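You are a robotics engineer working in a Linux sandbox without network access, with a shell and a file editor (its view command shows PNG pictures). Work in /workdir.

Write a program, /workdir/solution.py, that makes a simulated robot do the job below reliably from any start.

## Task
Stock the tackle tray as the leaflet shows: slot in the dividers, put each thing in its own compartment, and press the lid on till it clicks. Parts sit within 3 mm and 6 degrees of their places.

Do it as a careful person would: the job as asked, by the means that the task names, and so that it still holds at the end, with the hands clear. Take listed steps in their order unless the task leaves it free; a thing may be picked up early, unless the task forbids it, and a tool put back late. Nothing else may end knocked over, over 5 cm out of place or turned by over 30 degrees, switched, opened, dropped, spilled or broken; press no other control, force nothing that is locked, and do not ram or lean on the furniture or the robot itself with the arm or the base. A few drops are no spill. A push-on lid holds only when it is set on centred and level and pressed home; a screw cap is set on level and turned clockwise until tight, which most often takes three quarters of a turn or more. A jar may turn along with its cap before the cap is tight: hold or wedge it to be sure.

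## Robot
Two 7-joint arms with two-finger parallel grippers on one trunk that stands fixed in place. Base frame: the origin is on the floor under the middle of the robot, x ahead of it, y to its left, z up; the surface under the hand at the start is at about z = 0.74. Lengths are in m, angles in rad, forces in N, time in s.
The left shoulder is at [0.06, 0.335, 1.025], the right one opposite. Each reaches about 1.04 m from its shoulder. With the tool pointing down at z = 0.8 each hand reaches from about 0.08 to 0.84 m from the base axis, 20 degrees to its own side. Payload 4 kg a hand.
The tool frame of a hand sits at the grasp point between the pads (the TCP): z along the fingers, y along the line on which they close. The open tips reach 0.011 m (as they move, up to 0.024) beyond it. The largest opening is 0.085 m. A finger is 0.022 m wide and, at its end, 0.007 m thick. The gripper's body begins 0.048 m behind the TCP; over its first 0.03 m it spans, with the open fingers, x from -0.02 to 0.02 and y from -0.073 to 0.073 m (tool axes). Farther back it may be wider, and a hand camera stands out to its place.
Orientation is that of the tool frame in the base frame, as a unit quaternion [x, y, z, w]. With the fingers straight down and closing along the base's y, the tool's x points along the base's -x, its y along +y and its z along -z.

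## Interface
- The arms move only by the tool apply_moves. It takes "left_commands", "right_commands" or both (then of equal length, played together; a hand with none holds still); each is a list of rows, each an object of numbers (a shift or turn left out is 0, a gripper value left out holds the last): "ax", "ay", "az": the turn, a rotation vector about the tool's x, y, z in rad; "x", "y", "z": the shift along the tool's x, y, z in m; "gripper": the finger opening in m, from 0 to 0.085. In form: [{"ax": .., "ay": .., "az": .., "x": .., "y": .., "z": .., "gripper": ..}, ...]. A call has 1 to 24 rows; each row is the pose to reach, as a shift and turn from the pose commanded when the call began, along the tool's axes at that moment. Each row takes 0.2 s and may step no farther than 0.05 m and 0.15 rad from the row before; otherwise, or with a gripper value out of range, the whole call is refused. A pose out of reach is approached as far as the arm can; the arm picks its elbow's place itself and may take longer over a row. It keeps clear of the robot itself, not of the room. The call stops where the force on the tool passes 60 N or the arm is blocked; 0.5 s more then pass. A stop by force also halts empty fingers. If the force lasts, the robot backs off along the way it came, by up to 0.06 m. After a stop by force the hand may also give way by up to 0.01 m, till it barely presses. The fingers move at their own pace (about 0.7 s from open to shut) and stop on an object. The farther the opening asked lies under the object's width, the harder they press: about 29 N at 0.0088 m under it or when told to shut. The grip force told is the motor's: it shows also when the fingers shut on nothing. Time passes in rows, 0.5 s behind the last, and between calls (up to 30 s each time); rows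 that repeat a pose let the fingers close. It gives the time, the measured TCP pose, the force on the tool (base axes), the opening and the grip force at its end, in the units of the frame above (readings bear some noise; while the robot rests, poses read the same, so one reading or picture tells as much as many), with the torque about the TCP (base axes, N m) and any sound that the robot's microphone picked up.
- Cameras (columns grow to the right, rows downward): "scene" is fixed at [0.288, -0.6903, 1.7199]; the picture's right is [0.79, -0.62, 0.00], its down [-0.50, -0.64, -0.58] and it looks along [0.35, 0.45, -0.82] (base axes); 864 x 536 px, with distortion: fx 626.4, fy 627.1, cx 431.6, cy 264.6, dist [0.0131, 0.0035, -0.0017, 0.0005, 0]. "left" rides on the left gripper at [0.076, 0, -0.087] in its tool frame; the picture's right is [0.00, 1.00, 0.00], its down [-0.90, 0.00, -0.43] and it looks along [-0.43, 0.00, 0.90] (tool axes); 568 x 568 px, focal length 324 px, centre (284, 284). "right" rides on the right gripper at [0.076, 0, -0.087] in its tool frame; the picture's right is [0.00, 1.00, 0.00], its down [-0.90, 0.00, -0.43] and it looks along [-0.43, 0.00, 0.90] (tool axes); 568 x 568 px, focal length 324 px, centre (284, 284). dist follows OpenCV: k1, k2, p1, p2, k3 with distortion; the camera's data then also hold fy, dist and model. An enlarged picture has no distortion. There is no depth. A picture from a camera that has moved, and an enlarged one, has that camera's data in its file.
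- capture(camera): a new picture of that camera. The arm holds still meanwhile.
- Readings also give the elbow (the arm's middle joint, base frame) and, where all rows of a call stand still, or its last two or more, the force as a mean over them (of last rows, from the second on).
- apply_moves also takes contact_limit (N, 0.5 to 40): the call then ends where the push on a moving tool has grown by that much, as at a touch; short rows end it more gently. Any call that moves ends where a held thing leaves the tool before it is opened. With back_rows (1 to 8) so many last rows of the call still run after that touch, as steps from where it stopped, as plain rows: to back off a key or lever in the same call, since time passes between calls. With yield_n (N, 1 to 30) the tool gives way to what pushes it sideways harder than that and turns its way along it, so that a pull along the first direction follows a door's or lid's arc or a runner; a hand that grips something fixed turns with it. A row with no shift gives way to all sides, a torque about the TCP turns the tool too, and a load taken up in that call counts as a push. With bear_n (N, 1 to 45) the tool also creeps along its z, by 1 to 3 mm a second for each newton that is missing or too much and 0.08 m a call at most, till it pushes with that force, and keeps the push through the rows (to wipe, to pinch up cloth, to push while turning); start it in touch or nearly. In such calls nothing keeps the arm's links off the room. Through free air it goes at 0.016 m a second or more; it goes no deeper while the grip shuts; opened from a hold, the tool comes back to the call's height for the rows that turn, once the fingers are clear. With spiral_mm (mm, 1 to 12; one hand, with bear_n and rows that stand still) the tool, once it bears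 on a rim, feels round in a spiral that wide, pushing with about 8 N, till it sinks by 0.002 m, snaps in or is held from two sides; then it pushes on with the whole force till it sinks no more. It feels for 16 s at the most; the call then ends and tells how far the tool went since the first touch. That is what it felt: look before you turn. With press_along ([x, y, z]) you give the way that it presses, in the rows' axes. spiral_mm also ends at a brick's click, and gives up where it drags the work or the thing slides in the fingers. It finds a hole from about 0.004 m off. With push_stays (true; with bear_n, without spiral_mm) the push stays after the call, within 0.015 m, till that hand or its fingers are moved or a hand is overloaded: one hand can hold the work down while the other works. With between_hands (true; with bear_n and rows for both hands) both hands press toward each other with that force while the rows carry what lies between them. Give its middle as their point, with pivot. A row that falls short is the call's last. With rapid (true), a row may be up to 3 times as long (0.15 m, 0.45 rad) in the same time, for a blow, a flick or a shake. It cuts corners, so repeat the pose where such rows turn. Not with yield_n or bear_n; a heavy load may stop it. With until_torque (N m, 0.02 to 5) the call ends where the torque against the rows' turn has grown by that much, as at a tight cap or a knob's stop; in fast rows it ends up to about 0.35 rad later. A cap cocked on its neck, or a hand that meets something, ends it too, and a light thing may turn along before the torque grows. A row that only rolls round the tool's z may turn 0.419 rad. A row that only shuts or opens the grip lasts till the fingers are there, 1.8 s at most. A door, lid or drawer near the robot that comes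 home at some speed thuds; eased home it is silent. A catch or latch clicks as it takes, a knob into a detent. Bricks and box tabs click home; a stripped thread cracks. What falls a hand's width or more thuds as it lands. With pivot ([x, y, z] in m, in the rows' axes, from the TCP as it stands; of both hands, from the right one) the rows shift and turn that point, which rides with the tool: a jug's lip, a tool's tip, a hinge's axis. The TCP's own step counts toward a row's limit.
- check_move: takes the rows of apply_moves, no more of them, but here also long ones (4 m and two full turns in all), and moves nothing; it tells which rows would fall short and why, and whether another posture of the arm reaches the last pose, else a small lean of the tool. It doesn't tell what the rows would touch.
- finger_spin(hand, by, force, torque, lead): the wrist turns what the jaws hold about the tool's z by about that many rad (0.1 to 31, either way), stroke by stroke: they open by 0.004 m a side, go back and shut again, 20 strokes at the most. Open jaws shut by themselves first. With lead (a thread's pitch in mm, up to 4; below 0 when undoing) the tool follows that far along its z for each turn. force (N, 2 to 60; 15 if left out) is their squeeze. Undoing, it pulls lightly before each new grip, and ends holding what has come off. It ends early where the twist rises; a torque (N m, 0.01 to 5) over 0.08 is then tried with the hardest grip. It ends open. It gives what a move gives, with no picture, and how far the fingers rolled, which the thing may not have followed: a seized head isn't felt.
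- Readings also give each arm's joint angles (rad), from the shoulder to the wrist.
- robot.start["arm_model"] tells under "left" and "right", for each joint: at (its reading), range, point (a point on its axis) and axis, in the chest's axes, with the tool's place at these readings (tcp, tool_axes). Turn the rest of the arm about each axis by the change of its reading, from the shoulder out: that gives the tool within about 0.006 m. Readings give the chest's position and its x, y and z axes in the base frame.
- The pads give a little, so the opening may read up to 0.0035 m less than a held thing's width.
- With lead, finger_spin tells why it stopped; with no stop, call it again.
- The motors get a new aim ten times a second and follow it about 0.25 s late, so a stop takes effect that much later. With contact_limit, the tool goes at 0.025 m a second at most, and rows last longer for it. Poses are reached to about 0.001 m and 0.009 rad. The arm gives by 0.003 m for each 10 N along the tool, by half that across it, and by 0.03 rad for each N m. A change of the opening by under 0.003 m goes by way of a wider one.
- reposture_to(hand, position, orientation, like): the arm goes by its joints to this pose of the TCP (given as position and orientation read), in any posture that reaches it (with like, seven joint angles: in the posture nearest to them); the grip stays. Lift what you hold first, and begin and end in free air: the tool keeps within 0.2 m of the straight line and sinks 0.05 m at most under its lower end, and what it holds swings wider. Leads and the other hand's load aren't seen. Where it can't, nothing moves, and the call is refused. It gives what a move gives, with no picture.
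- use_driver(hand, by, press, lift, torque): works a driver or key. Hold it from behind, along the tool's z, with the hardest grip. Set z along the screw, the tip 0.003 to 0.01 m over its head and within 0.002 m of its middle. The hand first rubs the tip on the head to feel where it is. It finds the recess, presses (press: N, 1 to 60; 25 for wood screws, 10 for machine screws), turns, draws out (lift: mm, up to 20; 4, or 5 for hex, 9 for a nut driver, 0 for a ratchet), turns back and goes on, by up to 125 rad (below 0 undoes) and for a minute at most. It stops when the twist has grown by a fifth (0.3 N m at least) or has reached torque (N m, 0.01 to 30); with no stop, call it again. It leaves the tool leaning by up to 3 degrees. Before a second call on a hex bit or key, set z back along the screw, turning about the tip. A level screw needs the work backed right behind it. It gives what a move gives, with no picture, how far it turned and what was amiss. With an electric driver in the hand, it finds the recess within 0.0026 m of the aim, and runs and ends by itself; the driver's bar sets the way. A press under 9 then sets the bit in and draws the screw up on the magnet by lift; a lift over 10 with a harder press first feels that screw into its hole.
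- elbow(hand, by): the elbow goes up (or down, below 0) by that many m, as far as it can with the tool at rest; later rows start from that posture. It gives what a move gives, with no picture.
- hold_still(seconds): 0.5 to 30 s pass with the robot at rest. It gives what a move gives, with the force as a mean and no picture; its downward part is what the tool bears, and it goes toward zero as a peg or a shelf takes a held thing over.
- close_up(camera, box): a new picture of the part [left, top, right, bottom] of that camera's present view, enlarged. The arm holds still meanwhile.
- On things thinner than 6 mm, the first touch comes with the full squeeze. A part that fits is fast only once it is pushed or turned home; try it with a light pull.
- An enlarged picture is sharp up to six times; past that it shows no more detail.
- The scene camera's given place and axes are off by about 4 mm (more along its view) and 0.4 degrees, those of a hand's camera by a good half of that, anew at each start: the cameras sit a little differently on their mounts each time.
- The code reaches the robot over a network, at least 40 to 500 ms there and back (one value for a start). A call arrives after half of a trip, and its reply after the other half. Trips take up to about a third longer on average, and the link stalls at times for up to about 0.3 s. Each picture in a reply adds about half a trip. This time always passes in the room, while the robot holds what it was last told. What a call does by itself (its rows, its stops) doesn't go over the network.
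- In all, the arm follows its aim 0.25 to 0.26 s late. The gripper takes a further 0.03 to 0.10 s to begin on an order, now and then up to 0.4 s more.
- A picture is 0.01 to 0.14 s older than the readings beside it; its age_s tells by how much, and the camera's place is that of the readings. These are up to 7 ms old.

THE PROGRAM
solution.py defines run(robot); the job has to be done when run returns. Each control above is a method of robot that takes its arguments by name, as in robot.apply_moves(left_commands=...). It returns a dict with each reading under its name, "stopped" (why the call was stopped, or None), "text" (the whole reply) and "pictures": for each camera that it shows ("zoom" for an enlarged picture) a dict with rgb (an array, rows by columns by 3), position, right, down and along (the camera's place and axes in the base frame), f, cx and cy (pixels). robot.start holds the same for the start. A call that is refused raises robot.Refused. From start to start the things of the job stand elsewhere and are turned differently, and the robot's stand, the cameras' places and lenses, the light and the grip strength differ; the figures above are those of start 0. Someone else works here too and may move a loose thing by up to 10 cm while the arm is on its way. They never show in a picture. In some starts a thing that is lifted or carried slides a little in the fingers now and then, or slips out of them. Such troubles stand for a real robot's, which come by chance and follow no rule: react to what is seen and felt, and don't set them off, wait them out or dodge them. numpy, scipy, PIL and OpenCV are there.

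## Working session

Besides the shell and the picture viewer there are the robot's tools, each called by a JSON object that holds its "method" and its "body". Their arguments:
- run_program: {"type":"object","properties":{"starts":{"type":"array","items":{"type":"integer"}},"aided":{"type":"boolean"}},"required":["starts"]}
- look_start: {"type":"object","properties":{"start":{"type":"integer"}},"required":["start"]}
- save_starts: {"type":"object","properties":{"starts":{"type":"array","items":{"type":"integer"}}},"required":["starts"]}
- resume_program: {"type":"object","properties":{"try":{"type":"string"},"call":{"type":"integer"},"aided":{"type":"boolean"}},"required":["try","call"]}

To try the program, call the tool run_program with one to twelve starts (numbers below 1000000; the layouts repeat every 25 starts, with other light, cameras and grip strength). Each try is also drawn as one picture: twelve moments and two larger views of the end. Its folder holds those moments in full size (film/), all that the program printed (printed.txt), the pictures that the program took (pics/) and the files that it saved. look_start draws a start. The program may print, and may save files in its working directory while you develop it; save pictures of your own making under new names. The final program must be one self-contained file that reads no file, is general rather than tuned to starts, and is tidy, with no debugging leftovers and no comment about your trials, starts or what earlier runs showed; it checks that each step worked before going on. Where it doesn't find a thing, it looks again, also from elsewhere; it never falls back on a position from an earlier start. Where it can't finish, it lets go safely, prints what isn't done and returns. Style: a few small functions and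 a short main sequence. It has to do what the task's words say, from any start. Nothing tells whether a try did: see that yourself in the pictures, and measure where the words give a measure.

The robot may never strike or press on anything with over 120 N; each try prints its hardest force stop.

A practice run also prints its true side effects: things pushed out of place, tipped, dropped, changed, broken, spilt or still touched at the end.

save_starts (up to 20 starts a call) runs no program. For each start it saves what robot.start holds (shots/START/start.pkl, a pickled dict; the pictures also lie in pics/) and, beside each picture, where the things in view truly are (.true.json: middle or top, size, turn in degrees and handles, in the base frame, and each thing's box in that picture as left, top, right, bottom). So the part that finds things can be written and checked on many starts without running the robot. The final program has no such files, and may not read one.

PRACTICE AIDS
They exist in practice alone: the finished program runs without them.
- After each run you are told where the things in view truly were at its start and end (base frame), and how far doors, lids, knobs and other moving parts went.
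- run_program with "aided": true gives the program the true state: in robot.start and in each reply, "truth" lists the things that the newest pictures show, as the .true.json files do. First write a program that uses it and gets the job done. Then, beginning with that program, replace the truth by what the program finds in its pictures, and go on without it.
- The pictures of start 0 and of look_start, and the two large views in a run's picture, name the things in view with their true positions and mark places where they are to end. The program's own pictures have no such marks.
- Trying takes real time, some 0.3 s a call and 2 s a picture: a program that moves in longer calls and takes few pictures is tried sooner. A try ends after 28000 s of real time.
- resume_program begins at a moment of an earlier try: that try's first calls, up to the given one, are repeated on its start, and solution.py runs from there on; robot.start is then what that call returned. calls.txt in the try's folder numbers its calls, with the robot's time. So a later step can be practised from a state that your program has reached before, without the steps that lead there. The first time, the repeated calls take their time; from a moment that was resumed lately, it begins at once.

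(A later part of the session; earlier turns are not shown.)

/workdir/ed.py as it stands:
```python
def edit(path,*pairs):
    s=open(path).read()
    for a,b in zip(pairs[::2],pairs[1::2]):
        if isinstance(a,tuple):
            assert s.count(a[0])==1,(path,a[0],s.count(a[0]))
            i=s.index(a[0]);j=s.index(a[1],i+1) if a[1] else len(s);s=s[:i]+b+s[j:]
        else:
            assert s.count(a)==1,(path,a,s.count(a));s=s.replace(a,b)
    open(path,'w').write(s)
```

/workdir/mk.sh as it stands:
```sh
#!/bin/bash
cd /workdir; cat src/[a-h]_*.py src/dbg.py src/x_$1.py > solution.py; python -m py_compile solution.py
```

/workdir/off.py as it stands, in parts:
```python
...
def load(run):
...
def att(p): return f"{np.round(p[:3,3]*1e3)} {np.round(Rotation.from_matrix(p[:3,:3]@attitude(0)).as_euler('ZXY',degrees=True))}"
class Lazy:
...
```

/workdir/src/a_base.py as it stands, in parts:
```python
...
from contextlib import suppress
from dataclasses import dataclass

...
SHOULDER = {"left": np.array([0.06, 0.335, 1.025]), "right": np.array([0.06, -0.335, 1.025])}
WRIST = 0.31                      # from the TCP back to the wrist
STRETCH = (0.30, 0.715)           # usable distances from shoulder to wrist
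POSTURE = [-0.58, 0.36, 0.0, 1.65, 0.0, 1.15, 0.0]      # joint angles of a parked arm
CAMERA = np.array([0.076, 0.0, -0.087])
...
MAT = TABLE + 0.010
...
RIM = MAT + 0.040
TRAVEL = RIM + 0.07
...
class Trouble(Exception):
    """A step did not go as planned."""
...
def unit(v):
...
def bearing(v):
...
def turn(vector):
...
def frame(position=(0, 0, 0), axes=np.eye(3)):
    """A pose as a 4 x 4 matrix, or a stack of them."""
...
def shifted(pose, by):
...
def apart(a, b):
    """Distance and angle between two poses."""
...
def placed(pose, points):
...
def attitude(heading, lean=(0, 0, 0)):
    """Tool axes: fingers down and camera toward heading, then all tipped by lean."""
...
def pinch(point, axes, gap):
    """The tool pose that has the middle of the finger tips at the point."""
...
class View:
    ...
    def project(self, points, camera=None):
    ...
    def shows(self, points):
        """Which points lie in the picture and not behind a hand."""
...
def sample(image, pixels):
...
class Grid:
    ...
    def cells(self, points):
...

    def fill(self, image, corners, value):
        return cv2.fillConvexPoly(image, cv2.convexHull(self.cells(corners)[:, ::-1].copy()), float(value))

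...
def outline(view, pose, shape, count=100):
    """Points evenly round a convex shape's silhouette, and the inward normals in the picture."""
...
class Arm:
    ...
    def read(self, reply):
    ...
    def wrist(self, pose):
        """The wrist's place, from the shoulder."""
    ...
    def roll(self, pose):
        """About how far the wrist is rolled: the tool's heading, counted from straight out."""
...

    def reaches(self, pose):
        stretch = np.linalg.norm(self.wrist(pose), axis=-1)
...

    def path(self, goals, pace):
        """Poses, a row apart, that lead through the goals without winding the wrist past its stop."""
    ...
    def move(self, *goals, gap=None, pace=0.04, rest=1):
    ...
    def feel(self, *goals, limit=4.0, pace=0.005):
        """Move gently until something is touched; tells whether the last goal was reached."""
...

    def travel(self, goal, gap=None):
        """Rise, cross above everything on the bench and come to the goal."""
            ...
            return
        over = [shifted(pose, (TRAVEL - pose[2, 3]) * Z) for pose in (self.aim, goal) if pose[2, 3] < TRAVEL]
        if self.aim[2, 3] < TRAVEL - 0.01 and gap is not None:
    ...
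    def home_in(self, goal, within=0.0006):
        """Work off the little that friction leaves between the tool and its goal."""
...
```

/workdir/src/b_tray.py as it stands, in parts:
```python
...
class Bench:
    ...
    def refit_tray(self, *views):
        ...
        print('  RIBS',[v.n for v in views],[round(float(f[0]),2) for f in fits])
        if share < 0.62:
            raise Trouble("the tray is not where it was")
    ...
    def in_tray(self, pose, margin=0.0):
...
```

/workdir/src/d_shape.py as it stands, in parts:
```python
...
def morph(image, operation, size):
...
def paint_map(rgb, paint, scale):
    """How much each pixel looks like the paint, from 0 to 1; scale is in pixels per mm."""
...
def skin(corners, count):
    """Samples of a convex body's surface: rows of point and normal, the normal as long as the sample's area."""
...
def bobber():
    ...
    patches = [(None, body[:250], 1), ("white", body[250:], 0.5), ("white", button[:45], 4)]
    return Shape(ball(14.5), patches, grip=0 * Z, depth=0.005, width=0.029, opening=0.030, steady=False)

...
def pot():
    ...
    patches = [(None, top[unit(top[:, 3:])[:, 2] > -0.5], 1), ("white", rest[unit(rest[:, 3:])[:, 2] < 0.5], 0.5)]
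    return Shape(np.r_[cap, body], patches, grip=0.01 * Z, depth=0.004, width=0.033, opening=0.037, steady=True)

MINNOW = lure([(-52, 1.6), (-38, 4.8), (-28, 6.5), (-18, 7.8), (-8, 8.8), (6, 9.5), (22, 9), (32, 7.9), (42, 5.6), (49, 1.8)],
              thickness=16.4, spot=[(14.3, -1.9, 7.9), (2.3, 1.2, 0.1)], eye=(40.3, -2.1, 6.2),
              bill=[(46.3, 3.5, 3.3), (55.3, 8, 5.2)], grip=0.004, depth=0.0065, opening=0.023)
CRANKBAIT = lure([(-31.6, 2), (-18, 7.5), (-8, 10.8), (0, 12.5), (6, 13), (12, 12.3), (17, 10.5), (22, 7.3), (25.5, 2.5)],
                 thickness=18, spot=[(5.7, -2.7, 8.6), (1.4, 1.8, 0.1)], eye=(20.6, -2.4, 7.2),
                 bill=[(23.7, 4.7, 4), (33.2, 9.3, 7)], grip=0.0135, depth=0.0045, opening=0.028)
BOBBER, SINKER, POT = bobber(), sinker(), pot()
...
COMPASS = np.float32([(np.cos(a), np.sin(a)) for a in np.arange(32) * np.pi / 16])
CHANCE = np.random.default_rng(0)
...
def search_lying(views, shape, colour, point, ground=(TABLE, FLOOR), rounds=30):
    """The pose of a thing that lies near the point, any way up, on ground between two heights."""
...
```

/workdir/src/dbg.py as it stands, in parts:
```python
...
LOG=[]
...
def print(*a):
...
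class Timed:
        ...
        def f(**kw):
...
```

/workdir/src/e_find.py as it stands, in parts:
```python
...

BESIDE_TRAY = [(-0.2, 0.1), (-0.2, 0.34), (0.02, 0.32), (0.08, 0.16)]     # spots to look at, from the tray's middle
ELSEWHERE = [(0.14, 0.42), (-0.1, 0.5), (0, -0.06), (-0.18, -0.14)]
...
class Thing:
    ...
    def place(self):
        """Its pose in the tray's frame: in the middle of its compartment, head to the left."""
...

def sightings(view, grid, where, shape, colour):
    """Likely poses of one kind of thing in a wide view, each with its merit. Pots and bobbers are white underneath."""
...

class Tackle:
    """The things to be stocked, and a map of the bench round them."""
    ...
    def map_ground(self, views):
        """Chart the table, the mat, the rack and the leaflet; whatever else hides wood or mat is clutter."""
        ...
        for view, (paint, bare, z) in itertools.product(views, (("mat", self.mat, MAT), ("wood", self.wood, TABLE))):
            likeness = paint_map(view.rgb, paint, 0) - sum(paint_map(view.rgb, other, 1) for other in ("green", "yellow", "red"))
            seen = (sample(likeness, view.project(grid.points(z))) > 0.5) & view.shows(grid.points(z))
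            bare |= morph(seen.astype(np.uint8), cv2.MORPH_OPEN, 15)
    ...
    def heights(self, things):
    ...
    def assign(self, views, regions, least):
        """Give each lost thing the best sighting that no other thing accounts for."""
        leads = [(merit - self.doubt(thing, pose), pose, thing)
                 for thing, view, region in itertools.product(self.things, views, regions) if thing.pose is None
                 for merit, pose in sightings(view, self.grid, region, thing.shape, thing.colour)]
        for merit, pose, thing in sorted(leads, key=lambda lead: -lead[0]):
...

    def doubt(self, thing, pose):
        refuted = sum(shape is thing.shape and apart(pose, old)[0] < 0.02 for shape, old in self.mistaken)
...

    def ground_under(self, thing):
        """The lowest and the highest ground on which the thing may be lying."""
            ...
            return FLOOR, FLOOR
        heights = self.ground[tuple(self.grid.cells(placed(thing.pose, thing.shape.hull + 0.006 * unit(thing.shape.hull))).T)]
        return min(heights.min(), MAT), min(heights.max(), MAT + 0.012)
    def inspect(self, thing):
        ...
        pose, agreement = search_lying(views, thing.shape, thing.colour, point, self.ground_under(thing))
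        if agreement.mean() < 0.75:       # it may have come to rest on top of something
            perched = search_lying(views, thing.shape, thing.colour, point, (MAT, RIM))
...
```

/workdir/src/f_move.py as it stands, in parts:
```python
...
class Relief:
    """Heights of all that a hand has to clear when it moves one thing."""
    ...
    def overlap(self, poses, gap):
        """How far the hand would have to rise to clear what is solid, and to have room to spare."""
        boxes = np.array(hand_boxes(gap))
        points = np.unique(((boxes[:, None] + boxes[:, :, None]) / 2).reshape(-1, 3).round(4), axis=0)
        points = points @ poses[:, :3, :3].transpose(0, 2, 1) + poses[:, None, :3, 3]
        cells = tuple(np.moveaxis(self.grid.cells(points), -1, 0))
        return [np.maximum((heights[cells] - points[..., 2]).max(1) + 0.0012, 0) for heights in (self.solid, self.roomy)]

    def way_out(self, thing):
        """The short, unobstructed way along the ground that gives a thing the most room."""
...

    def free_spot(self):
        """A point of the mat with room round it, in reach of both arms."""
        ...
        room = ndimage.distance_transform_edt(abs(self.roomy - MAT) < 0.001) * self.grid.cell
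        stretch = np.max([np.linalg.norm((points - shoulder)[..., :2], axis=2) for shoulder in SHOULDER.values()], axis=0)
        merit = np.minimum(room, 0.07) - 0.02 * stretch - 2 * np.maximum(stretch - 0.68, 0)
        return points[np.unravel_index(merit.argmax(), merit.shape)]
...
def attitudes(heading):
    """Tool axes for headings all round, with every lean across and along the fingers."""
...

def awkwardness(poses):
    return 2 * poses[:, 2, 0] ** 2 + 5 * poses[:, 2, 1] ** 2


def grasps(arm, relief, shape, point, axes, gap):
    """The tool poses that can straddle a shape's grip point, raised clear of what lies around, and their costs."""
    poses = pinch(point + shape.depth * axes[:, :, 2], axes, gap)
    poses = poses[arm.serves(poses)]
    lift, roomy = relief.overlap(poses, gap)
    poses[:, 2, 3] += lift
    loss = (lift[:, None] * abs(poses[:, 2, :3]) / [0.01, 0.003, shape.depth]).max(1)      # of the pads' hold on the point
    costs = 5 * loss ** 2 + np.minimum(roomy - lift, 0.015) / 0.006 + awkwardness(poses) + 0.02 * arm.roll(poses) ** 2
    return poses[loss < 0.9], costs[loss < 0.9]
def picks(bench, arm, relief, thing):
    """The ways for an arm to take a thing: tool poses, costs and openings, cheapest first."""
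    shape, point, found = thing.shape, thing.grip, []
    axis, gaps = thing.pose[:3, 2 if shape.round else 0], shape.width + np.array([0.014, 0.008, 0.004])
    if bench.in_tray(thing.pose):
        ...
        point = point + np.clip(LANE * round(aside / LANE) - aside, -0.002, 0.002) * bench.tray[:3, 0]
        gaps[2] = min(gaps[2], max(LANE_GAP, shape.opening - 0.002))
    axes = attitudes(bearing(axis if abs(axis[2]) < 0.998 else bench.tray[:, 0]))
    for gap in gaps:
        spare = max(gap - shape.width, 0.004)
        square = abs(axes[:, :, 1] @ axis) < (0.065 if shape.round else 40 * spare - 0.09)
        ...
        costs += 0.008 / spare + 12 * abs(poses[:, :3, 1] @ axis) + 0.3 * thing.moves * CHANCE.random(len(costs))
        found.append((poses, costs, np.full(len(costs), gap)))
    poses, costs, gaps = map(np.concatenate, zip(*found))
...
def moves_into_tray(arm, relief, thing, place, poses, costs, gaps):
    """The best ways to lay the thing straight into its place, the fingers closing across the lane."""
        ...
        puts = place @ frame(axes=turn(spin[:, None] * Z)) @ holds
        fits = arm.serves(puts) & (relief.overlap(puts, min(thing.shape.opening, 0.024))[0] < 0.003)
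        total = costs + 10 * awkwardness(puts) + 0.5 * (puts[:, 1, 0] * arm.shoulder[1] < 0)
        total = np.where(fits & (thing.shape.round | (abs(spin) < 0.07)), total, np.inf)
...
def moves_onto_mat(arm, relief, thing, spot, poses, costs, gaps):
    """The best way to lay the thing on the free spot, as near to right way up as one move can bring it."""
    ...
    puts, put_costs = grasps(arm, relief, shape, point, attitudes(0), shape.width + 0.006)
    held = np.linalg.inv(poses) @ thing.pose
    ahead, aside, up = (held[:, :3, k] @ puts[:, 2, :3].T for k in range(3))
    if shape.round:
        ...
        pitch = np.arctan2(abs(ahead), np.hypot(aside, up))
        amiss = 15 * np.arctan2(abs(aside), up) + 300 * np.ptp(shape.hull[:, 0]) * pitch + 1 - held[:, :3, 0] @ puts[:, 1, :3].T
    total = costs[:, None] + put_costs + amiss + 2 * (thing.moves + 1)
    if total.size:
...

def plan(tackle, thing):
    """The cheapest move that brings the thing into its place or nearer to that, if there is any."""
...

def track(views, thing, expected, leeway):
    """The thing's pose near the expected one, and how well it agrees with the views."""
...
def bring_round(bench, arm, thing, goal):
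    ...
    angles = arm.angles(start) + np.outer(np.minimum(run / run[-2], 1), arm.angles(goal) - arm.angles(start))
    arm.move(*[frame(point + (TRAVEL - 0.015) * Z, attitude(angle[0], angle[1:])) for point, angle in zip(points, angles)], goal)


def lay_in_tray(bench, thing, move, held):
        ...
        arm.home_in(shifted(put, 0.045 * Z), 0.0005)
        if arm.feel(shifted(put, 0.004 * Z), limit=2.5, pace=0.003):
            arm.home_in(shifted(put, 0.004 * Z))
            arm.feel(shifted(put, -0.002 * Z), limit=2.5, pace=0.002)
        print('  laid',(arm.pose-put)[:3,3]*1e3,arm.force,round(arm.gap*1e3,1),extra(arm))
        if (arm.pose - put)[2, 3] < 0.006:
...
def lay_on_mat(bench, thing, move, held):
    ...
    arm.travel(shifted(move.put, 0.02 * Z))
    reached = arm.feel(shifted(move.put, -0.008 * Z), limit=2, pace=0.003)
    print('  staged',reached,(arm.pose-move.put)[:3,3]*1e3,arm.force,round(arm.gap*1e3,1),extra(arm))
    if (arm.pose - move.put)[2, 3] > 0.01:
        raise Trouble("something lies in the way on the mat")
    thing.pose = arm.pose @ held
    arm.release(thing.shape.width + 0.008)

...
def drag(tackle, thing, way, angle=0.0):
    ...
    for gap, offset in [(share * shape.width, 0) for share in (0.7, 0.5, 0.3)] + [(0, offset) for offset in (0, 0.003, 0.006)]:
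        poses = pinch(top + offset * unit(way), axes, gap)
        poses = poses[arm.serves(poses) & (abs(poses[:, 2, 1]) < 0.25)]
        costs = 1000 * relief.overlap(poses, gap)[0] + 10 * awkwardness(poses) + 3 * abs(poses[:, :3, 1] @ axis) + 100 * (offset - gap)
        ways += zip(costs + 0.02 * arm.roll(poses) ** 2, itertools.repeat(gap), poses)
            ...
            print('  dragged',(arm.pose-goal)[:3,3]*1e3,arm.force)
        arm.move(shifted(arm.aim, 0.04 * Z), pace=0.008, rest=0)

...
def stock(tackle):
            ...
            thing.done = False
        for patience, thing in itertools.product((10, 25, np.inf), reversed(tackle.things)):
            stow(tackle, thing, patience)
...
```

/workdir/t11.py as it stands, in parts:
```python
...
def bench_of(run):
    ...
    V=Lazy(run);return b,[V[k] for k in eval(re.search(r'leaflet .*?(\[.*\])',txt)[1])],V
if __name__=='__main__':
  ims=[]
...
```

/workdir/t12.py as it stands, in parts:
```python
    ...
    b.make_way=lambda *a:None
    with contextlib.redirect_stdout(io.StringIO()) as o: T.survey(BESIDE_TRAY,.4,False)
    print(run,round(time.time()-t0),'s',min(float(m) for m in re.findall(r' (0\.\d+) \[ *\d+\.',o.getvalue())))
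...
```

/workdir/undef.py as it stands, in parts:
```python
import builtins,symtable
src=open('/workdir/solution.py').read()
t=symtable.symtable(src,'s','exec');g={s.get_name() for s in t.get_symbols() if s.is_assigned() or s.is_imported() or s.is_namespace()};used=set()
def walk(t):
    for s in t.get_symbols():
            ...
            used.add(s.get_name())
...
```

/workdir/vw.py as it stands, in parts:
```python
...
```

```bash
cd /workdir && cat > e1.py <<'EOF'
from ed import edit
edit('src/a_base.py',
'''    def fill(self, image, corners, value):''','''    def read(self, image, points):
        return image[tuple(np.moveaxis(self.cells(points), -1, 0))]

    def fill(self, image, corners, value):''',
('    def reaches(self, pose):','    def path('),'''    def stretch(self, pose):
        return np.linalg.norm(self.wrist(pose), axis=-1)

    def reaches(self, pose, most=STRETCH[1]):
        return (STRETCH[0] < self.stretch(pose)) & (self.stretch(pose) < most) & (abs(self.roll(pose)) < 2.6)

    def serves(self, pose):
        """Whether the arm reaches the pose and the way down to it, at full stretch if need be."""
        return self.reaches(pose, FULL_STRETCH) & self.reaches(shifted(pose, 0.06 * Z), FULL_STRETCH)

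    def eased(self, pose):
        """The pose, leaning outward as far as reach demands."""
        leans = np.outer(np.arange(0, 1, 0.02), unit(np.cross(pose[:3, 3] - self.shoulder, Z)))
        poses = frame(pose[:3, 3], turn(leans) @ pose[:3, :3])
        return poses[(self.stretch(poses) < STRETCH[1]).argmax()]

''',
'''STRETCH = (0.30, 0.715)           # usable distances from shoulder to wrist
''','''STRETCH = (0.30, 0.715)           # comfortable distances from shoulder to wrist
FULL_STRETCH = 0.724
''',
'''over = [shifted(pose, (TRAVEL - pose[2, 3]) * Z) for''','''over = [self.eased(shifted(pose, (TRAVEL - pose[2, 3]) * Z)) for''',
'''    def travel(self''','''    def lower(self, goal, beyond):
        """Go down by touch to the goal or a little beyond, checking an early touch; gives the height left."""
        for limit in (2.5, 3, 3.5):
            if self.feel(shifted(goal, -beyond * Z), limit=limit, pace=0.003) or (self.pose - goal)[2, 3] < 0.001:
                break
        return (self.pose - goal)[2, 3]

    def travel(self''')
edit('src/b_tray.py','share < 0.62','share < 0.45')
edit('src/d_shape.py','grip=0.01 * Z, depth=0.004','grip=0.008 * Z, depth=0.006')
edit('src/e_find.py',
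('BESIDE_TRAY =','\n\n'),'''# Spots to look at, from the tray's middle.
BESIDE_TRAY = [(-0.3, -0.02), (-0.2, 0.1), (-0.35, 0.26), (-0.2, 0.34), (0.02, 0.32), (0.08, 0.16)]
ELSEWHERE = [(0.14, 0.42), (-0.1, 0.5), (0, -0.06), (-0.18, -0.14)]''',
('def sightings','class Tackle'),'''def bare_map(view, paint):
    """Where a view shows the bare mat, or the bare wood."""
    return paint_map(view.rgb, paint, 0) * (1 - np.max([paint_map(view.rgb, other, 1) for other in ("green", "yellow", "red")], axis=0))


def sightings(view, grid, where, shape, colour):
    """Likely poses of one kind of thing in a wide view, each with its agreement and how it stands out from the bench."""
    points, size, spots = grid.points(MAT + 0.008), 0.3 * shape.width / grid.cell, []
    for paint, most in ((colour, 6), ("white", 2))[:1 + (shape is POT or shape is BOBBER)]:      # these are white underneath
        likeness = sample(paint_map(view.rgb, paint, 1), view.project(points))
        response = (cv2.GaussianBlur(likeness, (0, 0), size) - cv2.GaussianBlur(likeness, (0, 0), 2.5 * size)) * view.shows(points)
        peaks = np.argwhere(where & (response > 0.12) & (response == ndimage.maximum_filter(response, int(0.03 / grid.cell))))
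        spots += sorted(map(tuple, peaks), key=lambda peak: -response[peak])[:most]
    bare = np.maximum(bare_map(view, "mat"), bare_map(view, "wood"))
    for pose, agreement in (search_lying([view], shape, colour, points[spot], rounds=12) for spot in spots):
        rim, inward = outline(view, pose, shape.hull)
        outside, inside = (sample(bare, view.project(placed(pose, rim)) + step * inward).mean() for step in (-5, 4))
        yield pose, agreement.mean(), outside - inside


''',
'''            likeness = paint_map(view.rgb, paint, 0) - sum(paint_map(view.rgb, other, 1) for other in ("green", "yellow", "red"))
            seen = (sample(likeness, view''','''            seen = (sample(bare_map(view, paint), view''',
('        leads = [','        for merit, pose'),'''        leads = [(self.merit(thing, *sighting), sighting[0], thing)
                 for thing, view, region in itertools.product(self.things, views, regions) if thing.pose is None
                 for sighting in sightings(view, self.grid, region, thing.shape, thing.colour)]
''',
('    def doubt','    def ground_under'),'''    def merit(self, thing, pose, agreement, contrast):
        """How much a sighting counts. A large thing goes before a small one that fits a part of it."""
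        refuted = sum(shape is thing.shape and apart(pose, old)[0] < 0.02 for shape, old in self.mistaken)
        contrast = 0.3 if self.bench.in_tray(pose) else contrast
        return agreement + 0.4 * (contrast - 0.5) + 4 * (thing.shape.width - 0.025) - 0.08 * refuted

''',
'''heights = self.ground[tuple(self.grid.cells(placed(thing.pose, thing.shape.hull + 0.006 * unit(thing.shape.hull))).T)]''',
'''heights = self.grid.read(self.ground, placed(thing.pose, thing.shape.hull + 0.006 * unit(thing.shape.hull)))''',
'''if agreement.mean() < 0.75:       # it may''','''if agreement.mean() < 0.75 and thing.colour != "lead":       # it may''')
edit('src/f_move.py',
'''        cells = tuple(np.moveaxis(self.grid.cells(points), -1, 0))
        return [np.maximum((heights[cells] - points''','''        return [np.maximum((self.grid.read(heights, points) - points''',
('    def way_out','    def free_spot'),'''    def distances(self):
        """From either shoulder to each cell."""
        return np.array([np.linalg.norm((self.grid.points(0) - shoulder)[..., :2], axis=2) for shoulder in SHOULDER.values()])

    def way_out(self, thing):
        """The short, unobstructed way along the ground that gives a thing the most room, within reach."""
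        corners = placed(thing.pose, thing.shape.hull)
        free = self.roomy < corners[:, 2].min() + 0.006
        room = self.grid.cell * (np.minimum(ndimage.distance_transform_edt(free), 30) - 5 * ndimage.distance_transform_edt(~free))
        merit = room - 2 * np.maximum(self.distances().min(0) - 0.8, 0)
        return max(np.pad(0.025 * COMPASS, ((0, 0), (0, 1))),
                   key=lambda way: sum(self.grid.read(merit, corners + part * way).sum() for part in (0.3, 0.6, 1)))

''',
'''        stretch = np.max([np.linalg.norm((points - shoulder)[..., :2], axis=2) for shoulder in SHOULDER.values()], axis=0)
''','''        stretch = self.distances().max(0)
''',
'''def awkwardness(poses):
    return 2 * poses[:, 2, 0] ** 2 + 5 * poses[:, 2, 1] ** 2
''','''def awkwardness(arm, poses):
    return 2 * poses[:, 2, 0] ** 2 + 5 * poses[:, 2, 1] ** 2 + 20 * np.maximum(arm.stretch(poses) - 0.7, 0)
''',
'0.006 + awkwardness(poses)','0.006 + awkwardness(arm, poses)','10 * awkwardness(puts)','10 * awkwardness(arm, puts)','10 * awkwardness(poses)','10 * awkwardness(arm, poses)',
'np.array([0.014, 0.008, 0.004])','np.array([0.004, 0.008, 0.014, 0.024][:4 - shape.round])',
'gaps[2] = min(gaps[2], max','gaps[0] = min(gaps[0], max',
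('    for gap in gaps:\n','        found.append'),'''    body = (placed(thing.pose, skin(shape.hull, 150)[:, :3]) - point) @ axes
    breadth = 2 * (abs(body[..., 1]) * (abs(body[..., 0]) < 0.012)).max(1)       # of what comes between the fingers
    for gap in gaps:
        square = (abs(axes[:, :, 1] @ axis) < 0.07) | (breadth < gap - 0.005) & (not shape.round)
        poses, costs = grasps(arm, relief, shape, point, axes[square], gap)
        costs += 0.008 / np.clip(gap - shape.width, 0.004, 0.014) + 12 * abs(poses[:, :3, 1] @ axis)
        costs += 0.3 * min(thing.moves, 3) * CHANCE.random(len(costs))
''',
'''    held = np.linalg.inv(poses) @ thing.pose
''','''    length = np.ptp(shape.hull[:, 0])
    beds = point + np.linspace(-0.6, 0.6, 7)[:, None, None] * length * unit(np.cross(Z, puts[:, :3, 1]))
    put_costs += 4 * (abs(relief.grid.read(relief.roomy, beds) - MAT) > 0.001).sum(0)
    held = np.linalg.inv(poses) @ thing.pose
''','300 * np.ptp(shape.hull[:, 0]) * pitch','300 * length * pitch','amiss + 2 * (thing.moves + 1)','amiss + 2 * (thing.moves + 2)',
('        if arm.feel(shifted(put, 0.004 * Z), limit=2.5',"        print('  laid'"),'''        if arm.lower(put, -0.004) < 0.006:
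            arm.home_in(shifted(put, 0.004 * Z))
            arm.lower(put, 0.002)
''',
('    reached = arm.feel(shifted(move.put','        raise Trouble("something lies'),'''    if arm.lower(move.put, 0.008) > 0.01:
''',
'''    thing.pose = arm.pose @ held
    arm.release''','''    print('  staged',(arm.pose-move.put)[:3,3]*1e3,arm.force,round(arm.gap*1e3,1))
    thing.pose = arm.pose @ held
    arm.release''',
'''    arm.move(*[frame(point + (TRAVEL - 0.015) * Z, attitude(angle[0], angle[1:])) for point, angle in zip(points, angles)], goal)
''','''    route = [frame(point + (TRAVEL - 0.015) * Z, attitude(angle[0], angle[1:])) for point, angle in zip(points, angles)]
    arm.move(*map(arm.eased, route), goal)
''',
'''        poses = pinch(top + offset * unit(way), axes, gap)
''','''        lowest = -0.011 * np.clip(8 * axes[:, 2:, 0], -1, 1) * axes[:, :, 0]      # of a leaning finger's tip
        poses = pinch(top + offset * unit(way) - lowest, axes, gap)
''',
'''arm.move(shifted(arm.aim, 0.04 * Z), pace=0.008, rest=0)''','''arm.move(arm.eased(shifted(arm.aim, 0.04 * Z)), pace=0.008, rest=0)''',
'(10, 25, np.inf)','(12, 27, np.inf)')
EOF
python e1.py && ./mk.sh full && python undef.py && time python t12.py 019_start51 019_start52 019_start29 019_start47 019_start37 019_start44 019_start33 | sed 's/  */ /g; s/\[ /[/g; s/\. / /g; s/\.\]/]/g'
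```

```text
  File "solution.py", line 1142
    for merit, pose in sightings(view, self.grid, region, thing.shape, thing.colour)]
                                                                                    ^
SyntaxError: unmatched ']'
```

```bash
cd /workdir && grep -B3 -A3 slipped runs/019_start41/out.txt | cut -c1-150; python - <<'EOF'
from off import *
V=Lazy('019_start41');print([(k,round(V.LOG[k][1]['t']),round(V.LOG[k][1]['focal'])) for k in range(26,40)],len(V.LOG))
EOF
python vw.py 400 4 019_start41 28f 31f 32f 38f; grep -n -m3 -E " 17[0-9]\.[0-9]" runs/019_start41/calls.txt
```

```text
  check 26 [0.47 0.21 0.   0.   0.   3.1 ]
divider -1 0
  took [ 519.5 -261.6  767. ] [0.   0.   0.06] 2.0 [ 0.09 -0.43  0.38  4.   -6.    1.07]
Trouble: what was held slipped out. at [689.7  13.6 995.5] [ 622.  -280.   859.4] t 178.8
divider -1 0
  took [ 519.7 -297.6  767. ] [0.  0.  0.1] 1.9 [-0.71  0.01 -0.32  4.   -2.   -0.21]
  in hand [ 1.53 -0.08  0.18  1.95 -3.7   3.3 ] 80.0 tray [ 687.9 -278.2  790. ] [0.   0.   0.45]
90:90 170.1 s apply_moves
91:91 170.5 s close_up
92:92 172.0 s apply_movesTraceback (most recent call last):
  File "<stdin>", line 1, in <module>
  File "/workdir/off.py", line 4, in <module>
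    exec(''.join(open(f).read() for f in sorted(glob.glob('/workdir/src/[a-h]_*.py'))))
    ~~~~^^^^^^^^^^^^^^^^^^^^^^^^^^^^^^^^^^^^^^^^^^^^^^^^^^^^^^^^^^^^^^^^^^^^^^^^^^^^^^^
  File "<string>", line 1142
    for merit, pose in sightings(view, self.grid, region, thing.shape, thing.colour)]
                                                                                    ^
SyntaxError: unmatched ']'
Traceback (most recent call last):
  File "/workdir/vw.py", line 2, in <module>
    from off import *
  File "/workdir/off.py", line 4, in <module>
    exec(''.join(open(f).read() for f in sorted(glob.glob('/workdir/src/[a-h]_*.py'))))
    ~~~~^^^^^^^^^^^^^^^^^^^^^^^^^^^^^^^^^^^^^^^^^^^^^^^^^^^^^^^^^^^^^^^^^^^^^^^^^^^^^^^
  File "<string>", line 1142
    for merit, pose in sightings(view, self.grid, region, thing.shape, thing.colour)]
                                                                                    ^
SyntaxError: unmatched ']'
```

View /workdir/view/a.jpg

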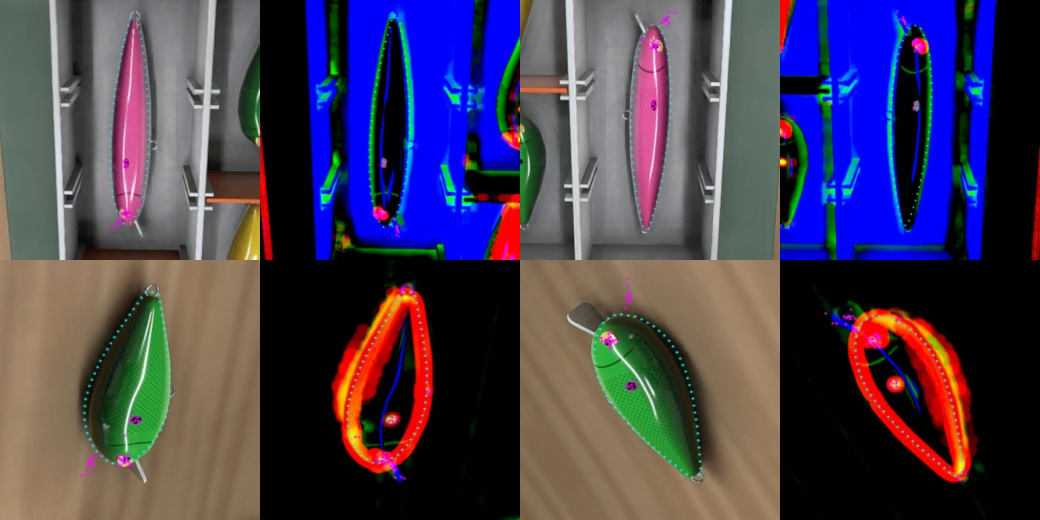

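```bash
cd /workdir && sed -i '/^ *for merit, pose in sightings(view, self.grid, region/d' src/e_find.py && sed -i 's/T.survey(BESIDE_TRAY,/T.survey(BESIDE_TRAY[:len(views)],/' t12.py && ./mk.sh full && python undef.py && time python t12.py 019_start51 019_start52 019_start29 019_start47 019_start37 019_start44 019_start33 | sed 's/  */ /g; s/\[ /[/g; s/\. / /g; s/\.\]/]/g'; python - <<'EOF'
from off import *
V=Lazy('019_start41');print([(k,round(V.LOG[k][1]['t']),round(V.LOG[k][1]['focal'])) for k in range(26,40)],len(V.LOG))
EOF
python vw.py 400 4 019_start41 28f 31f 32f 38f
```

```text
unused {'ENDS_Y', 'HANDLE_TOP'}
019_start51 37 s 0.77
 blue minnow 3 left 15.6 0.043 [850 146 772] [-70 0 -57] [588 31 775] [60 -3 -57]
 pink minnow 3 left 7.6 0.033 [809 42 778] [-22 -3 -17] [596 38 777] [90 0 -17]
 green crankbait 0 None [0.92 0.09 0.75] [-0.02 0.01 0 ]
 first sinker 111 right 13.9 0.034 [482 196 765] [178 0 46] [588 33 770] [45 0 -57]
019_start52 41 s 0.71
 blue minnow 56 right 20.6 0.033 [866 77 772] [1 17 -40] [571 -20 774] [90 -11 -57]
 pink minnow 10 right 9.9 0.033 [805 -27 778] [8 -3 -23] [572 2 777] [-90 3 -23]
 first sinker 0 left 9.6 0.034 [905 32 766] [-30 0 -40] [564 5 775] [-30 0 -40]
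019_start29 38 s 0.78
 blue minnow 162 left 58.0 0.043 [885 130 766] [-56 -3 -46] [586 -20 774] [0 11 -57]
 pink minnow 3 left 10.4 0.033 [773 5 777] [93 0 34] [597 -25 777] [-120 0 29]
 red crankbait 3 left 5.4 0.04 [764 124 778] [63 -6 -6] [602 -16 777] [-90 -3 -6]
 first bobber 3 right 6.0 0.043 [842 -2 778] [30 3 -29] [594 -22 779] [30 0 -29]
 first sinker 1 left 5.2 0.034 [740 197 765] [-75 0 0] [601 -18 774] [-30 0 0]
 second sinker 1 right 7.6 0.024 [609 176 768] [-90 3 17] [673 -260 780] [-90 2 18]
019_start47 37 s 0.71
 blue minnow rough 41 left 15.4 0.027 [789 20 772] [16 -23 -6] [498 -19 779] [-90 14 0]
 pink minnow rough 4 right 0.7 0.033 [638 -26 780] [135 3 0] [694 -293 779] [-90 -1 0]
 red crankbait rough 53 left 19.7 0.034 [713 179 772] [-78 0 -11] [505 -15 781] [-90 -6 -11]
 yellow crankbait rough 36 None [0.59 0.14 0.75] [0 0.03 0 ]
 green crankbait rough 17 right 3.7 0.04 [505 123 775] [-17 0 6] [631 -303 783] [-90 6 -10]
 first bobber rough 2 left 0.6 0.043 [660 101 779] [-15 0 0] [572 -118 785] [90 0 -2]
 second bobber rough 3 right 0.6 0.043 [417 -55 773] [60 -3 0] [572 -163 785] [-90 0 1]
 first sinker rough 3 None [0.56 0.05 0.75] [0 0.03 0 ]
 second sinker rough 0 left 5.9 0.034 [780 100 768] [-165 -3 17] [571 -248 783] [90 -3 17]
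 split shot pot rough 21 right 1.2 0.047 [391 -184 777] [11 -6 -11] [572 -300 788] [-90 0 9]
019_start37 38 s 0.66
 blue minnow rough 86 left 27.9 0.033 [721 155 774] [90 0 0] [515 106 780] [-90 -11 0]
 pink minnow rough 128 left 40.1 0.023 [772 233 776] [110 -17 6] [507 106 781] [-90 14 0]
 red crankbait rough 14 left 7.2 0.034 [818 139 771] [5 -14 -11] [512 102 780] [90 0 -11]
 yellow crankbait rough 8 left 7.2 0.04 [661 93 774] [-70 0 0] [513 108 780] [90 6 6]
 green crankbait rough 8 left 10.7 0.05 [414 287 768] [-8 -9 -0] [515 106 779] [-90 -11 0]
 first bobber rough 0 left 0.6 0.043 [587 133 774] [-30 0 0] [573 -19 785] [90 -0 0]
 second bobber rough 2 left 0.7 0.043 [627 264 775] [75 0 0] [573 -65 785] [90 0 -2]
 second sinker rough 1 left 0.8 0.034 [497 318 766] [15 0 6] [574 -152 778] [90 0 5]
019_start44 38 s 0.78
 blue minnow rough 9 None [0.69 0.02 0.75] [0.03 0 0 ]
 pink minnow rough 3 left 8.9 0.033 [842 165 769] [-60 0 -29] [528 25 774] [-75 0 -29]
 red crankbait rough 5 None [0.59 0.07 0.75] [-0.03 0 0 ]
 yellow crankbait rough 4 left 5.3 0.04 [559 238 773] [101 3 0] [530 17 777] [-90 0 0]
 green crankbait rough 4 left 4.9 0.04 [662 263 766] [-22 0 0] [531 17 777] [-90 -3 0]
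 first bobber rough 1 left 2.7 0.043 [780 52 786] [120 0 17] [623 -67 785] [90 0 16]
 second bobber rough 3 left 1.6 0.043 [779 209 776] [-150 0 6] [623 -115 785] [90 -2 7]
[(26, 164, 324), (27, 168, 324), (28, 170, 1082), (29, 190, 324), (30, 193, 324), (31, 200, 324), (32, 202, 1095), (33, 213, 324), (34, 213, 760), (35, 198, 1703), (36, 231, 324), (37, 234, 324), (38, 237, 1082), (39, 248, 324)] 75Traceback (most recent call last):
  File "/workdir/t12.py", line 12, in <module>
    with contextlib.redirect_stdout(io.StringIO()): m=plan(T,th)
                                                      ~~~~^^^^^^
  File "<string>", line 1323, in plan
  File "<string>", line 1198, in __init__
  File "<string>", line 1036, in houses
  File "<string>", line 101, in between
ValueError: matmul: Input operand 1 does not have enough dimensions (has 0, gufunc core with signature (n?,k),(k,m?)->(n?,m?) requires 1)

real	4m31.472s
user	6m25.114s
sys	0m7.350s
```

View /workdir/view/a.jpg

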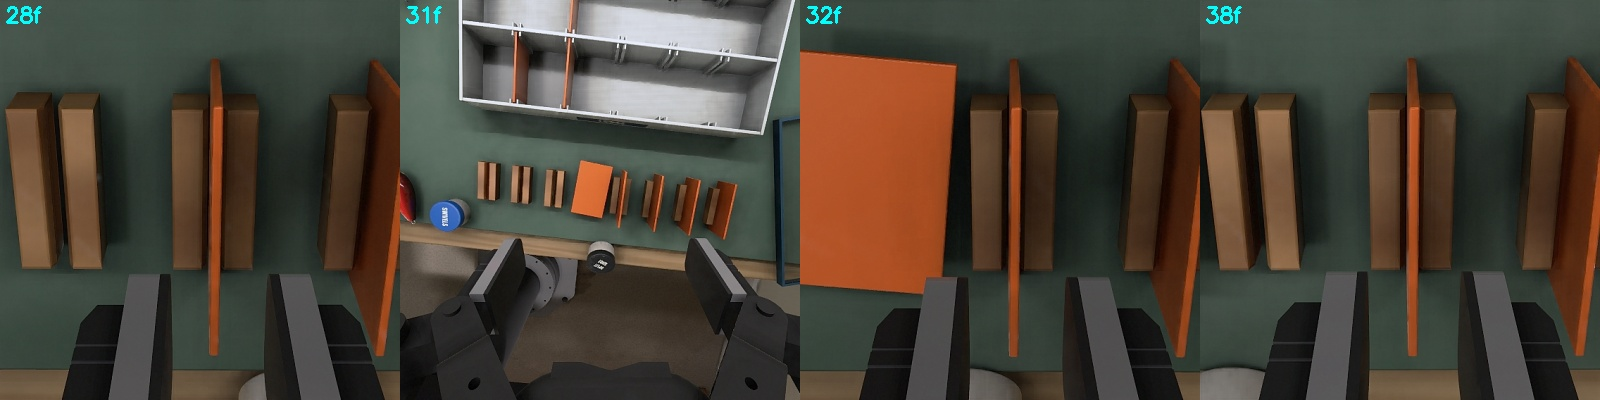

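```bash
cd /workdir && cat > t22.py <<'EOF'
from t11 import *
import off,io,contextlib
def tackle_of(run):
    b,views,V=bench_of(run);T=Tackle(b)
    with contextlib.redirect_stdout(io.StringIO()): T.map_ground(views)
    for th in T.things: th.pose=next((n[3] for n in V.N if n[0]=='inspect' and n[1]==th.name),None)
    T.clutter[morph(T.heights(T.things), cv2.MORPH_DILATE, 25) > 0] = 0
    return b,T
def pl(T,th):
    with contextlib.redirect_stdout(io.StringIO()): m=plan(T,th)
    return ' '.join(f"{m.arm.side} {m.cost:.1f} {m.gap:.3f} {att(m.pick)} {att(m.put)} {m.arm.stretch(m.pick):.3f} {m.arm.stretch(m.put):.3f}".replace('.]',']').replace('. ',' ').split()) if m else None
if __name__=='__main__':
    b,T=tackle_of('019_start51');th=T.things[4];p=th.pose.copy()
    print('mat',[f(T.grid.points(0)[abs(T.ground-MAT)<1e-4],0)-b.t0[:3,3] for f in (np.min,np.max)])
    for dx in (0,-.005,-.01,-.02):
        th.pose=shifted(p,dx*X);print(dx,pl(T,th))
    th.pose=p
    for k in (0,1):
      for ty in (-.13,-.18,-.28):
        th=T.things[k];b.tray=frame((.74,ty,RIM))
        for o in T.things: o.pose=b.tray@o.place
        th.pose=frame((.6,.12,MAT+.0082),turn(-1.57*Z));print(k,ty,pl(T,th))
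EOF
python t22.py
```

```text
mat [array([-0.23, -0.23, -0.79]), array([ 0.12,  0.4 , -0.79])]
0 None
-0.005 None
-0.01 None
-0.02 None
0 -0.13 left 5.1 0.027 [600 116 775] [90 0 0] [581 26 775] [-90 0 0] 0.586 0.609
0 -0.18 left 5.1 0.027 [600 116 775] [90 0 0] [603 32 775] [-90 0 0] 0.586 0.625
0 -0.28 left 5.1 0.027 [600 116 775] [90 0 0] [603 32 775] [-90 0 0] 0.586 0.625
1 -0.13 left 5.1 0.027 [600 116 775] [90 0 0] [581 26 775] [-90 0 0] 0.586 0.609
1 -0.18 left 5.1 0.027 [600 116 775] [90 0 0] [603 32 775] [-90 0 0] 0.586 0.625
1 -0.28 right 4.9 0.033 [602 114 778] [90 6 -6] [ 799 -342 782] [-90 6 -6] 0.712 0.712
```

```bash
cd /workdir && cat > t23.py <<'EOF'
from t22 import *
b,T=tackle_of('019_start51');th=T.things[4];rel=Relief(T,th);arm=b.left;sh=th.shape;point=th.grip;axis=th.pose[:3,0]
print(point,np.linalg.norm((point-arm.shoulder)[:2]))
for arm in (b.left,b.right):
  axes=attitudes(bearing(axis));body=(placed(th.pose, skin(sh.hull, 150)[:, :3]) - point) @ axes;breadth = 2 * (abs(body[..., 1]) * (abs(body[..., 0]) < 0.012)).max(1)
  for gap in (.034,.04,.05,.06,.07):
    poses=pinch(point+sh.depth*axes[:,:,2],axes,gap);ok=arm.serves(poses)&(breadth<gap-.005)
    if ok.any():
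        lift=rel.overlap(poses[ok],gap)[0];k=lift.argmin();print(arm.side,gap,ok.sum(),att(poses[ok][k]),lift[k].round(4),breadth[ok][k].round(3))
for k in (0,1):
  for ty in (-.13,-.18,-.28):
    th=T.things[k];b.tray=frame((.74,ty,RIM))
    for o in T.things: o.pose=b.tray@o.place
    th.pose=frame((.56,.08,MAT+.0082),turn(-1.57*Z));rel=Relief(T,th);out=[]
    for arm in (b.left,b.right):
        m=min(moves_into_tray(arm,rel,th,b.tray@th.place,*picks(b,arm,rel,th)),key=lambda m:m.cost);out+=[f'{arm.side} {m.cost:.1f} {att(m.put)} {arm.stretch(m.put):.3f}']
    print(k,ty,*out)
EOF
python t23.py; python - <<'EOF'
import json,glob
for s in range(25):
    T=json.load(open(glob.glob(f'/workdir/shots/{s}/pics/*scene*.true.json')[0]))
    T=T if isinstance(T,list) else T['things']
    d=[t for t in T if t['name']=='divider'];print(s,round(d[0]['centre'][0]+.17,2),round((d[0]['centre'][1]+d[-1]['centre'][1])/2,2),end=' | ')
EOF
```

```text
[0.92 0.08 0.75] 0.8962415632005337
left 0.034 6 [910.  87. 763.] [-81.  26. -29.] 0.0112 0.028
left 0.04 26 [910.  85. 763.] [-66.  20. -29.] 0.0104 0.035
left 0.05 124 [912.  87. 761.] [-66.  14. -40.] 0.0107 0.038
left 0.06 210 [912.  86. 759.] [-51.   3. -46.] 0.0054 0.054
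left 0.07 313 [914.  85. 757.] [-51.   0. -46.] 0.0036 0.056
right 0.034 6 [909.  68. 760.] [ 69. -26. -46.] 0.063 0.029
right 0.04 16 [907.  73. 761.] [ 54. -26. -40.] 0.0137 0.033
right 0.05 53 [907.  75. 759.] [ 39. -20. -46.] 0.0207 0.045
right 0.06 67 [909.  75. 758.] [ 39. -20. -46.] 0.0224 0.045
right 0.07 84 [910.  77. 756.] [ 24. -14. -52.] 0.0214 0.058
0 -0.13 left inf [801. -66. 778.] [-90.   0.   0.] 0.845 right inf [801. -59. 778.] [-90.   0.   0.] 0.793
0 -0.18 left inf [ 801. -116.  778.] [-90.   0.   0.] 0.870 right 7.5 [ 797. -108.  783.] [-90.  14.  -0.] 0.700
0 -0.28 left inf [ 801. -217.  778.] [-90.   0.   0.] 0.926 right 4.7 [ 799. -209.  781.] [-90.   9.  -0.] 0.706
1 -0.13 left inf [ 801. -202.  778.] [-90.   0.   0.] 0.917 right 5.3 [ 799. -194.  781.] [-90.   9.  -0.] 0.709
1 -0.18 left inf [ 801. -252.  778.] [-90.   0.   0.] 0.947 right 3.6 [ 799. -244.  781.] [-90.   9.  -0.] 0.701
1 -0.28 left inf [ 801. -352.  778.] [-90.   0.   0.] 1.012 right 3.4 [ 799. -344.  781.] [-90.   9.  -0.] 0.695
0 0.69 -0.13 | 1 0.74 -0.18 | 2 0.74 -0.23 | 3 0.64 -0.13 | 4 0.74 -0.23 | 5 0.69 -0.08 | 6 0.64 -0.28 | 7 0.64 -0.08 | 8 0.69 -0.13 | 9 0.69 -0.28 | 10 0.64 -0.13 | 11 0.69 -0.13 | 12 0.64 -0.13 | 13 0.64 -0.13 | 14 0.69 -0.23 | 15 0.64 -0.28 | 16 0.69 -0.28 | 17 0.64 -0.23 | 18 0.69 -0.23 | 19 0.69 -0.18 | 20 0.69 -0.08 | 21 0.64 -0.13 | 22 0.64 -0.23 | 23 0.64 -0.08 | 24 0.64 -0.23 | 
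```

```bash
cd /workdir && cat > e1.py <<'EOF'
from ed import edit
edit('src/a_base.py','import dataclass','import dataclass, replace')
edit('src/d_shape.py','grip=0.008 * Z, depth=0.006','grip=0.008 * Z, depth=0.007','depth=0.0065, opening=0.023','depth=0.007, opening=0.023',
'depth=0.0045','depth=0.0057','depth=0.005, width=0.029','depth=0.0063, width=0.029')
edit('src/f_move.py',
'''        points = np.unique(((boxes[:, None] + boxes[:, :, None]) / 2).reshape(-1, 3).round(4), axis=0)
''','''        middles, backs = (boxes[:, None] + boxes[:, :, None]) / 2, np.linspace(boxes[2:4, ::2], boxes[2:4, 1::2], 7)
        points = np.unique(np.r_[middles.reshape(-1, 3), backs.reshape(-1, 3)].round(4), axis=0)
''',
'''    poses = pinch(point + shape.depth * axes[:, :, 2], axes, gap)
''','''    poses = pinch(point + shape.depth * axes[:, :, 2], axes, shape.width)
''','''    lift, roomy = relief.overlap(poses, gap)
''','''    lift, roomy = np.maximum(relief.overlap(poses, gap), relief.overlap(poses, shape.width))
''',
'[0.004, 0.008, 0.014, 0.024][:4 - shape.round]','[0.004, 0.008, 0.014] + [0.026, 0.044] * (not shape.round)',
'min(thing.shape.opening, 0.024)','min(thing.shape.width, 0.024)',
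('def plan(','def track('),'''def moves_for(bench, relief, thing, spot=None):
    for arm in (bench.left, bench.right):
        ways = picks(bench, arm, relief, thing)
        if len(ways[0]):
            yield from moves_into_tray(arm, relief, thing, bench.tray @ thing.place, *ways)
            if spot is not None:
                yield from moves_onto_mat(arm, relief, thing, spot, *ways)


def plan(tackle, thing):
    """The cheapest move that brings the thing into its place or nearer to that, if there is any."""
    bench, relief = tackle.bench, Relief(tackle, thing)
    spot = relief.free_spot()
    handy = replace(thing, pose=frame(spot - thing.shape.hull[:, 2].min() * Z, thing.place[:3, :3]))
    onward = min([30] + [move.cost for move in moves_for(bench, relief, handy)])       # saved by going straight in
    moves = [replace(move, cost=move.cost - onward * bench.in_tray(move.put)) for move in moves_for(bench, relief, thing, spot)]
    print('  plan',[(m.arm.side[0],round(float(m.cost),1)) for m in moves],'spot',spot,round(onward,1))
    return min((move for move in moves if move.cost < np.inf), key=lambda move: move.cost, default=None)


''','amiss + 2 * (thing.moves + 2)','amiss + 2 * thing.moves + 3')
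EOF
python e1.py && cat > t23.py <<'EOF'
from t22 import *
for run in ('019_start51','019_start29','019_start52'):
    b,T=tackle_of(run)
    for th in T.things[::-1]:
        t0=time.time();s=pl(T,th)
        if th.shape is MINNOW or not s or float(s.split()[1])>3: print(th.name,s,round(time.time()-t0,1))
        th.pose=b.tray@th.place
b,T=tackle_of('019_start51')
for k,tx,ty in ((0,.74,-.13),(0,.74,-.18),(0,.74,-.23),(0,.69,-.08),(1,.74,-.18)):
    th=T.things[k];b.tray=frame((tx,ty,RIM))
    for o in T.things: o.pose=b.tray@o.place
    th.pose=frame((.58,.03+max(0,ty+.13),MAT+.0082),turn(1.57*Z));print(k,ty,pl(T,th))
EOF
python t23.py
```

```text
swivel pot left 3.8 0.047 [735 205 786] [75 0 0] [598 43 785] [-30 0 0] 0.691 0.616 1.5
second sinker right 12.9 0.035 [481 196 766] [178 0 46] [588 33 771] [ 45 0 -57] 0.575 0.399 1.1
green crankbait left 18.0 0.070 [911 89 766] [-51 0 -46] [586 16 776] [ 75 0 -46] 0.715 0.711 1.3
red crankbait left 3.8 0.052 [667 137 778] [65 0 0] [603 32 777] [-90 0 0] 0.641 0.625 2.4
pink minnow left 6.7 0.045 [809 42 778] [-22 -3 -17] [603 27 778] [ 90 0 -17] 0.715 0.676 1.8
blue minnow left 14.8 0.045 [849 147 774] [-70 3 -57] [596 20 777] [ 60 0 -57] 0.700 0.681 1.6
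second sinker left 4.2 0.035 [740 197 766] [-75 0 0] [601 -18 775] [-30 0 0] 0.696 0.649 1.1
first sinker left 7.1 0.035 [609 188 769] [-90 0 -23] [595 -15 777] [-30 0 -23] 0.550 0.520 1.2
first bobber right 5.0 0.043 [842 -2 778] [ 30 3 -29] [594 -22 780] [ 30 0 -29] 0.705 0.471 1.1
red crankbait left 4.4 0.070 [764 124 778] [63 -6 -6] [602 -16 777] [-90 -3 -6] 0.702 0.646 1.8
pink minnow right 8.7 0.063 [769 -5 779] [-87 14 0] [605 -18 778] [90 11 0] 0.714 0.686 1.8
blue minnow left 56.3 0.063 [885 128 769] [-41 -6 -34] [606 -4 775] [-120 14 -57] 0.714 0.654 1.5
first sinker left 8.6 0.035 [904 33 767] [-30 0 -40] [564 5 776] [-30 0 -40] 0.701 0.403 0.9
second bobber right 4.0 0.043 [805 31 780] [ 30 3 -23] [ 677 -155 784] [-90 1 -23] 0.712 0.683 1.2
red crankbait left 3.7 0.070 [614 202 767] [61 0 0] [604 -18 777] [-90 0 0] 0.572 0.652 2.6
pink minnow right 8.6 0.045 [805 -26 779] [ 8 -6 -23] [604 -11 779] [-90 3 -23] 0.701 0.692 1.9
blue minnow right 19.2 0.063 [866 77 771] [ 1 14 -40] [595 -29 775] [ 60 -14 -57] 0.701 0.392 1.7
0 -0.13 right 3.6 0.045 [580 34 775] [90 0 0] [581 26 775] [90 0 0] 0.640 0.637
0 -0.18 right 0.0 0.063 [577 32 779] [-90 11 6] [ 797 -110 783] [-90 11 6] 0.569 0.706
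0 -0.23 right 0.0 0.063 [577 34 778] [-90 11 0] [ 797 -158 782] [-90 11 0] 0.589 0.701
0 -0.08 right 1.3 0.063 [577 81 779] [-90 9 11] [748 -12 783] [-90 9 11] 0.593 0.697
1 -0.18 right 0.0 0.063 [577 34 778] [-90 9 0] [ 798 -244 782] [-90 9 0] 0.601 0.701
```

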